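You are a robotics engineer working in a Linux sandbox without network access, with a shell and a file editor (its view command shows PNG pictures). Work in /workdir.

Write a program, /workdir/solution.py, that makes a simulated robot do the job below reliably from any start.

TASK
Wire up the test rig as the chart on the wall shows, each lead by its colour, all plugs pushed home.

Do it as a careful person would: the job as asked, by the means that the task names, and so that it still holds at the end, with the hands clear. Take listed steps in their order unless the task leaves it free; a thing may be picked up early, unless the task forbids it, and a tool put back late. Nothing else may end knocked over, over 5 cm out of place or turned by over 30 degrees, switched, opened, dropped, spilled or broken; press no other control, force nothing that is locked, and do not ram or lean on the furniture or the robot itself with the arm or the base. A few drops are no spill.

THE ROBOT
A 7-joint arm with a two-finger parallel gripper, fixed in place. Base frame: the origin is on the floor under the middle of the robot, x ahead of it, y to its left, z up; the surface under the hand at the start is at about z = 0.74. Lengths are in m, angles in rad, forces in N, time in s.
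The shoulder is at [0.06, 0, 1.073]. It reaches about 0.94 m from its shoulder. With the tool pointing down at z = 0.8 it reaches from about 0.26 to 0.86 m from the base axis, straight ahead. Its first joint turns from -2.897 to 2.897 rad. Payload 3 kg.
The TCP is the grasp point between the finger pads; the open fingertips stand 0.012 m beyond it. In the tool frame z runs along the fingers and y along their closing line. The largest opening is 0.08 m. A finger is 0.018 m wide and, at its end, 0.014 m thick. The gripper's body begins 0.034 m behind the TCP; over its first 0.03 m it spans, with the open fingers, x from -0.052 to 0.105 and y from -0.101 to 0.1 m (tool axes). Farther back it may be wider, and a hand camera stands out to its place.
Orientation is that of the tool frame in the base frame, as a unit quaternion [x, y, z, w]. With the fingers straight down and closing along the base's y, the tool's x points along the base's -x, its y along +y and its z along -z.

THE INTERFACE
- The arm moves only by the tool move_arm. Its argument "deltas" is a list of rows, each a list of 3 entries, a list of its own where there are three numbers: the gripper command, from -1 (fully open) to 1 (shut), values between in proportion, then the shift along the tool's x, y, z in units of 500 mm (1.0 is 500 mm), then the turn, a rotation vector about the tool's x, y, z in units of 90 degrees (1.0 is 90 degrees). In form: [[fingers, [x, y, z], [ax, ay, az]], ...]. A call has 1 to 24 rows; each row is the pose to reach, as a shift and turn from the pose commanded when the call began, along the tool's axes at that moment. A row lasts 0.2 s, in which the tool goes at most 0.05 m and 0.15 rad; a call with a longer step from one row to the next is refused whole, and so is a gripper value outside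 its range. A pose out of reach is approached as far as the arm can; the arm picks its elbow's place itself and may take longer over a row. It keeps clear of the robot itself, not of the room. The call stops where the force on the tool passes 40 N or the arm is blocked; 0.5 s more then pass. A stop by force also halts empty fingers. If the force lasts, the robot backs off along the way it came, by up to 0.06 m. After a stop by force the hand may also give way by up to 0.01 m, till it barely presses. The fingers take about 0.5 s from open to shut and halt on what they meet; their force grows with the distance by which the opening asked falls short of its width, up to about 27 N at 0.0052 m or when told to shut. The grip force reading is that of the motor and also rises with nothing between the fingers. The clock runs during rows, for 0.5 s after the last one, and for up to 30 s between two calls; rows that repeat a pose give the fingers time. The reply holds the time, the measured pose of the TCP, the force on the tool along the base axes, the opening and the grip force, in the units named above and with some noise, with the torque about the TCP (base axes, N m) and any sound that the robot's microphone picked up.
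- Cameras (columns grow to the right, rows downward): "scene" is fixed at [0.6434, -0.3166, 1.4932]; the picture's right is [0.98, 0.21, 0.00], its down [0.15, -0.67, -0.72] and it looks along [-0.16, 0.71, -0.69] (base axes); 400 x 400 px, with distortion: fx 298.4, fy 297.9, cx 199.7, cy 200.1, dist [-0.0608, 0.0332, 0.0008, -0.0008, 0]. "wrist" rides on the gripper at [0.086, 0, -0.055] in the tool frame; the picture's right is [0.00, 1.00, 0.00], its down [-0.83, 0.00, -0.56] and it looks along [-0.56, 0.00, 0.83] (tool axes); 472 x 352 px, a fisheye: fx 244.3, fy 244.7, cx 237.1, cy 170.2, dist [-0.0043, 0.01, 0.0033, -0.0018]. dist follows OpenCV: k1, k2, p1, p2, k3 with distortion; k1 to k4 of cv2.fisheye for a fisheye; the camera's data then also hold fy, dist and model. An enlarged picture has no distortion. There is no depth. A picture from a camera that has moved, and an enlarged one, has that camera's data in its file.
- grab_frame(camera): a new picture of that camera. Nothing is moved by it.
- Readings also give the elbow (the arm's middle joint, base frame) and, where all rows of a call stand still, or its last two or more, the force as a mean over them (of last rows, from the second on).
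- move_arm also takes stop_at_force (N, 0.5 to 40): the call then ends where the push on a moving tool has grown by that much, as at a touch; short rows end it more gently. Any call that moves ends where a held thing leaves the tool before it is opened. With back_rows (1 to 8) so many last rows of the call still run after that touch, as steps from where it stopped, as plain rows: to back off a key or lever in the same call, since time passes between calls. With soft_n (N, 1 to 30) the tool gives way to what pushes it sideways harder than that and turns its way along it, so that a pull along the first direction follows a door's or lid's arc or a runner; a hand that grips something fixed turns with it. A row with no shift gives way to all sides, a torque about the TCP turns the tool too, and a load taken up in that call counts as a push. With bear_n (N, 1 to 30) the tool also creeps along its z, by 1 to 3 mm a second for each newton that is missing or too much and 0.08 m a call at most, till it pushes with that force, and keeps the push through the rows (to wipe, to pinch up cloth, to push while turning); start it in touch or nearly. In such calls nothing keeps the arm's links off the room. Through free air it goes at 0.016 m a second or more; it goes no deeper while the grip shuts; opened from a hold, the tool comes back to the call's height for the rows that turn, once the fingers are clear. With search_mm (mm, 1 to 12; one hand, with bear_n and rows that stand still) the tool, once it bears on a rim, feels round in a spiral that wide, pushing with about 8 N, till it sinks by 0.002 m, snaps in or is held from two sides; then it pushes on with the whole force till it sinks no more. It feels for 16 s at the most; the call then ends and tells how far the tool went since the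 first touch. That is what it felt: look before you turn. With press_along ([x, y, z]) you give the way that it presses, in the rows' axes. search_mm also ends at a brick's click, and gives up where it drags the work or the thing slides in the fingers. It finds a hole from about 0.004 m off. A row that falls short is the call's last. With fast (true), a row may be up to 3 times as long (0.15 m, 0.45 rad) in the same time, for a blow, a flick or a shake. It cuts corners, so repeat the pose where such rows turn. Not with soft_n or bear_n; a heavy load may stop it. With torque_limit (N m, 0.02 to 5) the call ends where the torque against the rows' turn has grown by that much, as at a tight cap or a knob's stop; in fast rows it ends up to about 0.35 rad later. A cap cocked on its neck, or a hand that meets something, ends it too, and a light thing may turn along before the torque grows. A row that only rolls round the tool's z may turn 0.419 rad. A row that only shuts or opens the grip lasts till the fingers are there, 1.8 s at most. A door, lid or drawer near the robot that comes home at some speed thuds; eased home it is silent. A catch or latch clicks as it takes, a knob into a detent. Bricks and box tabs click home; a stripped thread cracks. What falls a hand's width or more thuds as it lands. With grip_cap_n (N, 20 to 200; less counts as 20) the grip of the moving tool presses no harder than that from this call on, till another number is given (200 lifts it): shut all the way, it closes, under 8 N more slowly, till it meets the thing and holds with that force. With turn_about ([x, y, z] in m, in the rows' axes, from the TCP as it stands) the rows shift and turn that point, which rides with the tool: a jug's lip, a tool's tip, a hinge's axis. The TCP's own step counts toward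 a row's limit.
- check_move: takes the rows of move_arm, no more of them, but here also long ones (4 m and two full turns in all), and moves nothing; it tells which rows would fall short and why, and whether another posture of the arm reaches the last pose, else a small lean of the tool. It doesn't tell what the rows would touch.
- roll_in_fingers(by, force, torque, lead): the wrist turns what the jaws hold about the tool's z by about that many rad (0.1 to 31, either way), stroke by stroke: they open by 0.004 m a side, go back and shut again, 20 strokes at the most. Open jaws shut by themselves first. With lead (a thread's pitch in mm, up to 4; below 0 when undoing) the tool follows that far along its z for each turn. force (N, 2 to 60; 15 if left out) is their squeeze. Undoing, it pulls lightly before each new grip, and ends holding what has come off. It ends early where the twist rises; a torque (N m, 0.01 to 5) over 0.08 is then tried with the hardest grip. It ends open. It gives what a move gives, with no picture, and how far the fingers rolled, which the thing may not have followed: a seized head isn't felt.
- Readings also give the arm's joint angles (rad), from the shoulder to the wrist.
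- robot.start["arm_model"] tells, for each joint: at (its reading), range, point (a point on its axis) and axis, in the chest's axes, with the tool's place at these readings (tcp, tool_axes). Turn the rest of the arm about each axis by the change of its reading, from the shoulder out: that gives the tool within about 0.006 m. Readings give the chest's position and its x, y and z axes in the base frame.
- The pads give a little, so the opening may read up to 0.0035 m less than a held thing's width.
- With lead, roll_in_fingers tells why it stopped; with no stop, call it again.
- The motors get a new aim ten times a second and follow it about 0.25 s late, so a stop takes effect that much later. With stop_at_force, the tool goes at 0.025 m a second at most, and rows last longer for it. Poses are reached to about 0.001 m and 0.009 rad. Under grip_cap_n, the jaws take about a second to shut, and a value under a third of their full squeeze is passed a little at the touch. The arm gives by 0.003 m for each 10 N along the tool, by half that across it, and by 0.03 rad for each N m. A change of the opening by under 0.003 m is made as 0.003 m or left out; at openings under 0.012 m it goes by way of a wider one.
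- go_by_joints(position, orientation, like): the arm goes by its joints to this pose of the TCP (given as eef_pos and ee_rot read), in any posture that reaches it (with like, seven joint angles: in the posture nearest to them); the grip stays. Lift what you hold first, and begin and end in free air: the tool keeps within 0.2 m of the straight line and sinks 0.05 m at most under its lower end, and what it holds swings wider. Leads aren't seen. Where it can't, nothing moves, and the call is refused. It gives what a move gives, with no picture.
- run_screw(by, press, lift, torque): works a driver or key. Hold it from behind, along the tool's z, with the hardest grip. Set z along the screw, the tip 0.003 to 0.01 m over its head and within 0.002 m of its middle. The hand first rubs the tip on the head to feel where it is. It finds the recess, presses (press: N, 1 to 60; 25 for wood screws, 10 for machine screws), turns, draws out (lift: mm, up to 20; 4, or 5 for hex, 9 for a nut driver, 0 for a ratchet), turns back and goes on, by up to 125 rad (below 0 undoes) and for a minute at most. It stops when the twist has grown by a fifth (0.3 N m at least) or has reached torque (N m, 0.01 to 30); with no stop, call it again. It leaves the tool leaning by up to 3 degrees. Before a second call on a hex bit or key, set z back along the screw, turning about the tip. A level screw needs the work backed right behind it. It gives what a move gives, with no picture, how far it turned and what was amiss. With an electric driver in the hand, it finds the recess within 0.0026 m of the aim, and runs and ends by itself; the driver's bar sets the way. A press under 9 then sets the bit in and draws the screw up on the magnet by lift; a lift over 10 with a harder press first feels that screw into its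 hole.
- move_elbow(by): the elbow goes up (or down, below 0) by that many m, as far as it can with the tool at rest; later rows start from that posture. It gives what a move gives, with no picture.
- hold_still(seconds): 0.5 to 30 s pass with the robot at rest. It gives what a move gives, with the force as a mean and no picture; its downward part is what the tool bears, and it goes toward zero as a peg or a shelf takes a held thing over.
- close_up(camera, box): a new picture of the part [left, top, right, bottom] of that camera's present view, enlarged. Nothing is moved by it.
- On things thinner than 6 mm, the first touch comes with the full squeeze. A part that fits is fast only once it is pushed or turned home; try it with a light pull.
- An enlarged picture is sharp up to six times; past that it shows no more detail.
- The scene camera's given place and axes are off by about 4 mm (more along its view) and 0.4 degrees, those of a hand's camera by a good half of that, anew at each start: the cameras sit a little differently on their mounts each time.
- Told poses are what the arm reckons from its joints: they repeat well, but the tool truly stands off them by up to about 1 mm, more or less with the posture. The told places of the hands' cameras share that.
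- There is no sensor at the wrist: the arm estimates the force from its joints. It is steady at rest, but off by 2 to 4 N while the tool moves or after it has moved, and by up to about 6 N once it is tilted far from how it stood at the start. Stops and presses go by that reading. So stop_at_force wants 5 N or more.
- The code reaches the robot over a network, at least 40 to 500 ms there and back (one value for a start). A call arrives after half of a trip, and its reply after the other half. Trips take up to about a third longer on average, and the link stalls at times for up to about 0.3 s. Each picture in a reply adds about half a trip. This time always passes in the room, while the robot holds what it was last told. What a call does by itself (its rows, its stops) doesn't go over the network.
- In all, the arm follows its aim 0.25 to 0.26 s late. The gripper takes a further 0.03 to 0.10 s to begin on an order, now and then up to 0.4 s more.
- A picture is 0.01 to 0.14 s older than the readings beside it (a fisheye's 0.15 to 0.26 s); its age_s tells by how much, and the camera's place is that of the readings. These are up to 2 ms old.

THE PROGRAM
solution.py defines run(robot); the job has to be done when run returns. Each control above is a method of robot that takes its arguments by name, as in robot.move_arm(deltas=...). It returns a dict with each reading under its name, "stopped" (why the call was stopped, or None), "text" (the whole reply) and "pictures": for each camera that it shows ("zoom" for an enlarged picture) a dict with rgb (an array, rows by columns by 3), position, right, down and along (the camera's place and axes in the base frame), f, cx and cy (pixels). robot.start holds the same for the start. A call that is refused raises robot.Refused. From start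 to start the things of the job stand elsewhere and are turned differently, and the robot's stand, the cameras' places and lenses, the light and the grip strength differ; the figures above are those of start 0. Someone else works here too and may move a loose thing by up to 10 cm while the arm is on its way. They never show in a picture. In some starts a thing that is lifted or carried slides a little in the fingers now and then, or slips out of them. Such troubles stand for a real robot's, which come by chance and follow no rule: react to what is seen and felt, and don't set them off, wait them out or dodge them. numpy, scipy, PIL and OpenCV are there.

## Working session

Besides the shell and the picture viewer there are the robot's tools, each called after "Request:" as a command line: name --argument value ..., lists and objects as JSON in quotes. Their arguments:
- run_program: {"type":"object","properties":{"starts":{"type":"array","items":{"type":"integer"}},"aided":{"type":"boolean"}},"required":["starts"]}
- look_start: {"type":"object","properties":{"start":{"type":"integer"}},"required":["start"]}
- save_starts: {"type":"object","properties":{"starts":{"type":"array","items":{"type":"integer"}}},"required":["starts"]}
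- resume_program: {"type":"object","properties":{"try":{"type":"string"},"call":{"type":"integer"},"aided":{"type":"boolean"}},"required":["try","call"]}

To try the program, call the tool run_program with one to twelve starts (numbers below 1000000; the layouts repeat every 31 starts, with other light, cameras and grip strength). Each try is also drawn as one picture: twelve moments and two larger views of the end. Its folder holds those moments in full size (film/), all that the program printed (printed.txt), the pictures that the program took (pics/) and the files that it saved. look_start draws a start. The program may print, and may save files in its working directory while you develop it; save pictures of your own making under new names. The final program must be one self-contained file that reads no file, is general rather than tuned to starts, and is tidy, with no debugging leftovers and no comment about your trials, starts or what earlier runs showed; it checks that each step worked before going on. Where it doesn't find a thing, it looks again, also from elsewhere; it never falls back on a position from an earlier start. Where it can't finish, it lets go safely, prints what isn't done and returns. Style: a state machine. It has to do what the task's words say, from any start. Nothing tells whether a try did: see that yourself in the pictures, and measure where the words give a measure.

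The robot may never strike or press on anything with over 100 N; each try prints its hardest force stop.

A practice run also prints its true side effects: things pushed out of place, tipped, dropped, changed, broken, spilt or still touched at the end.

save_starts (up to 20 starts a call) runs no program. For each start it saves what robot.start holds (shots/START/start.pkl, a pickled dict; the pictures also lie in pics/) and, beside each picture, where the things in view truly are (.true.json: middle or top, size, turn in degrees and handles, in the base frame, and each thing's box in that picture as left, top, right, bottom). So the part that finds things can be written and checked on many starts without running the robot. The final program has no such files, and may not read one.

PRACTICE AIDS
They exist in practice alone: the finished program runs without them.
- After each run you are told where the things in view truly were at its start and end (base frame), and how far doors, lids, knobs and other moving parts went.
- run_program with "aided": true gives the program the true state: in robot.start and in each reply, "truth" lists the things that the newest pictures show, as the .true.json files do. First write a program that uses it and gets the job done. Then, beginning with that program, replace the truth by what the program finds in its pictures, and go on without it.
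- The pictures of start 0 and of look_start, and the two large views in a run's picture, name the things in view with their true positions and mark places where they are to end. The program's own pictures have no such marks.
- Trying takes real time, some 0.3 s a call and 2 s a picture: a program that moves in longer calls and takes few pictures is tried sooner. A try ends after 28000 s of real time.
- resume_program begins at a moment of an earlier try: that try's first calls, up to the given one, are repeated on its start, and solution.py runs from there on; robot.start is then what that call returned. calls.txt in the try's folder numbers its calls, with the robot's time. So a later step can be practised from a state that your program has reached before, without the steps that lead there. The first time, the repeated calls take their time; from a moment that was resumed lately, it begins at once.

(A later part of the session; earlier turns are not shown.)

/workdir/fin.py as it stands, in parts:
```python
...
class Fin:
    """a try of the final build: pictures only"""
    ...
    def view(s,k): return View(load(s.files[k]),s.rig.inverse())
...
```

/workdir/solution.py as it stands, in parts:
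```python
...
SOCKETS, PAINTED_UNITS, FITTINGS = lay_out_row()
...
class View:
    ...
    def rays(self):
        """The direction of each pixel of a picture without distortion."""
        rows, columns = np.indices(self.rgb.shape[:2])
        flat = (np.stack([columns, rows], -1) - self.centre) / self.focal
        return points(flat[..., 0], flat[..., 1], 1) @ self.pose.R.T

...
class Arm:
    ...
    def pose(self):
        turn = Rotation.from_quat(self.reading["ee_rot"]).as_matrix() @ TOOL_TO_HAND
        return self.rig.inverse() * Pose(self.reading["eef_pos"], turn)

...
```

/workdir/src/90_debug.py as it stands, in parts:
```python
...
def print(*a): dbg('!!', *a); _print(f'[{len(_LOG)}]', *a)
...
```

View /workdir/v/a.png

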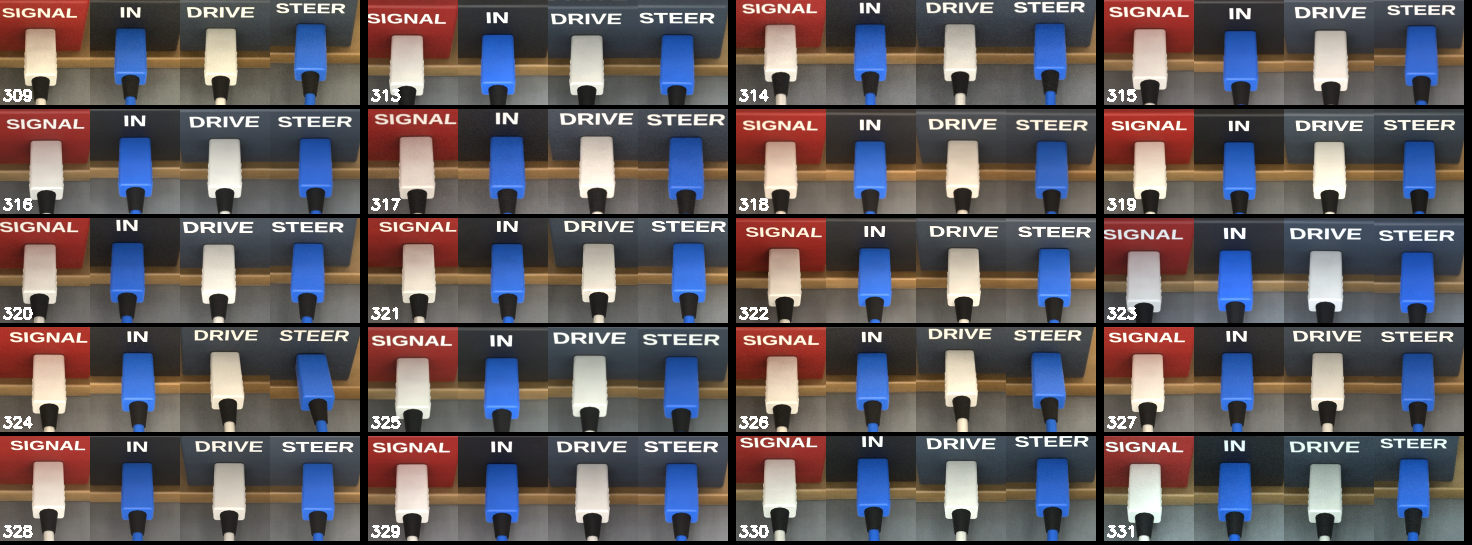

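```bash
cd /workdir && cmp solution.py runs/038_start331/solution.py && echo same && cat > fin324.py <<'EOF'
from fin import *
f=Fin('038_start324'); last={}
for k in range(len(f.files)-22,len(f.files)):
    v=f.view(k); r=v.rays()[v.rgb.shape[0]//2,v.rgb.shape[1]//2]; p=v.pose.p+r*(v.pose.p[2]-.023)/-r[2]
    last[int(np.argmin([abs(s.y-p[1]) for s in SOCKETS]))]=k
ims=[]
for i in (11,12,13):
    v=f.view(last[i]); print(i,'camera (rig frame)',np.round(v.pose.p,3),'socket y',round(SOCKETS[i].y,3))
    im=cv2.imread(f.files[last[i]])[::-1,::-1]; ims.append(cv2.resize(im,(450,450),interpolation=cv2.INTER_CUBIC))
cv2.imwrite('v/b324.png',np.hstack(ims))
EOF
python3 fin324.py; tail -3 runs/038_start324/printed.txt
```

```text
same
11 camera (rig frame) [-0.089 -0.253  0.14 ] socket y -0.25
12 camera (rig frame) [-0.1   -0.307  0.144] socket y -0.315
13 camera (rig frame) [-0.122 -0.33   0.151] socket y -0.355
All plugs are home.
```

View /workdir/v/b324.png

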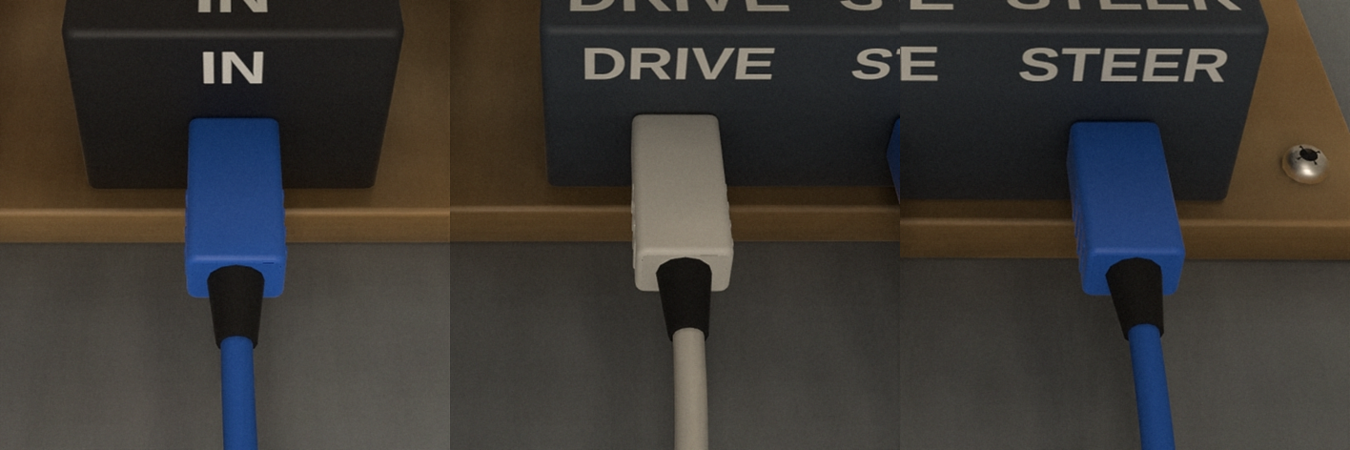

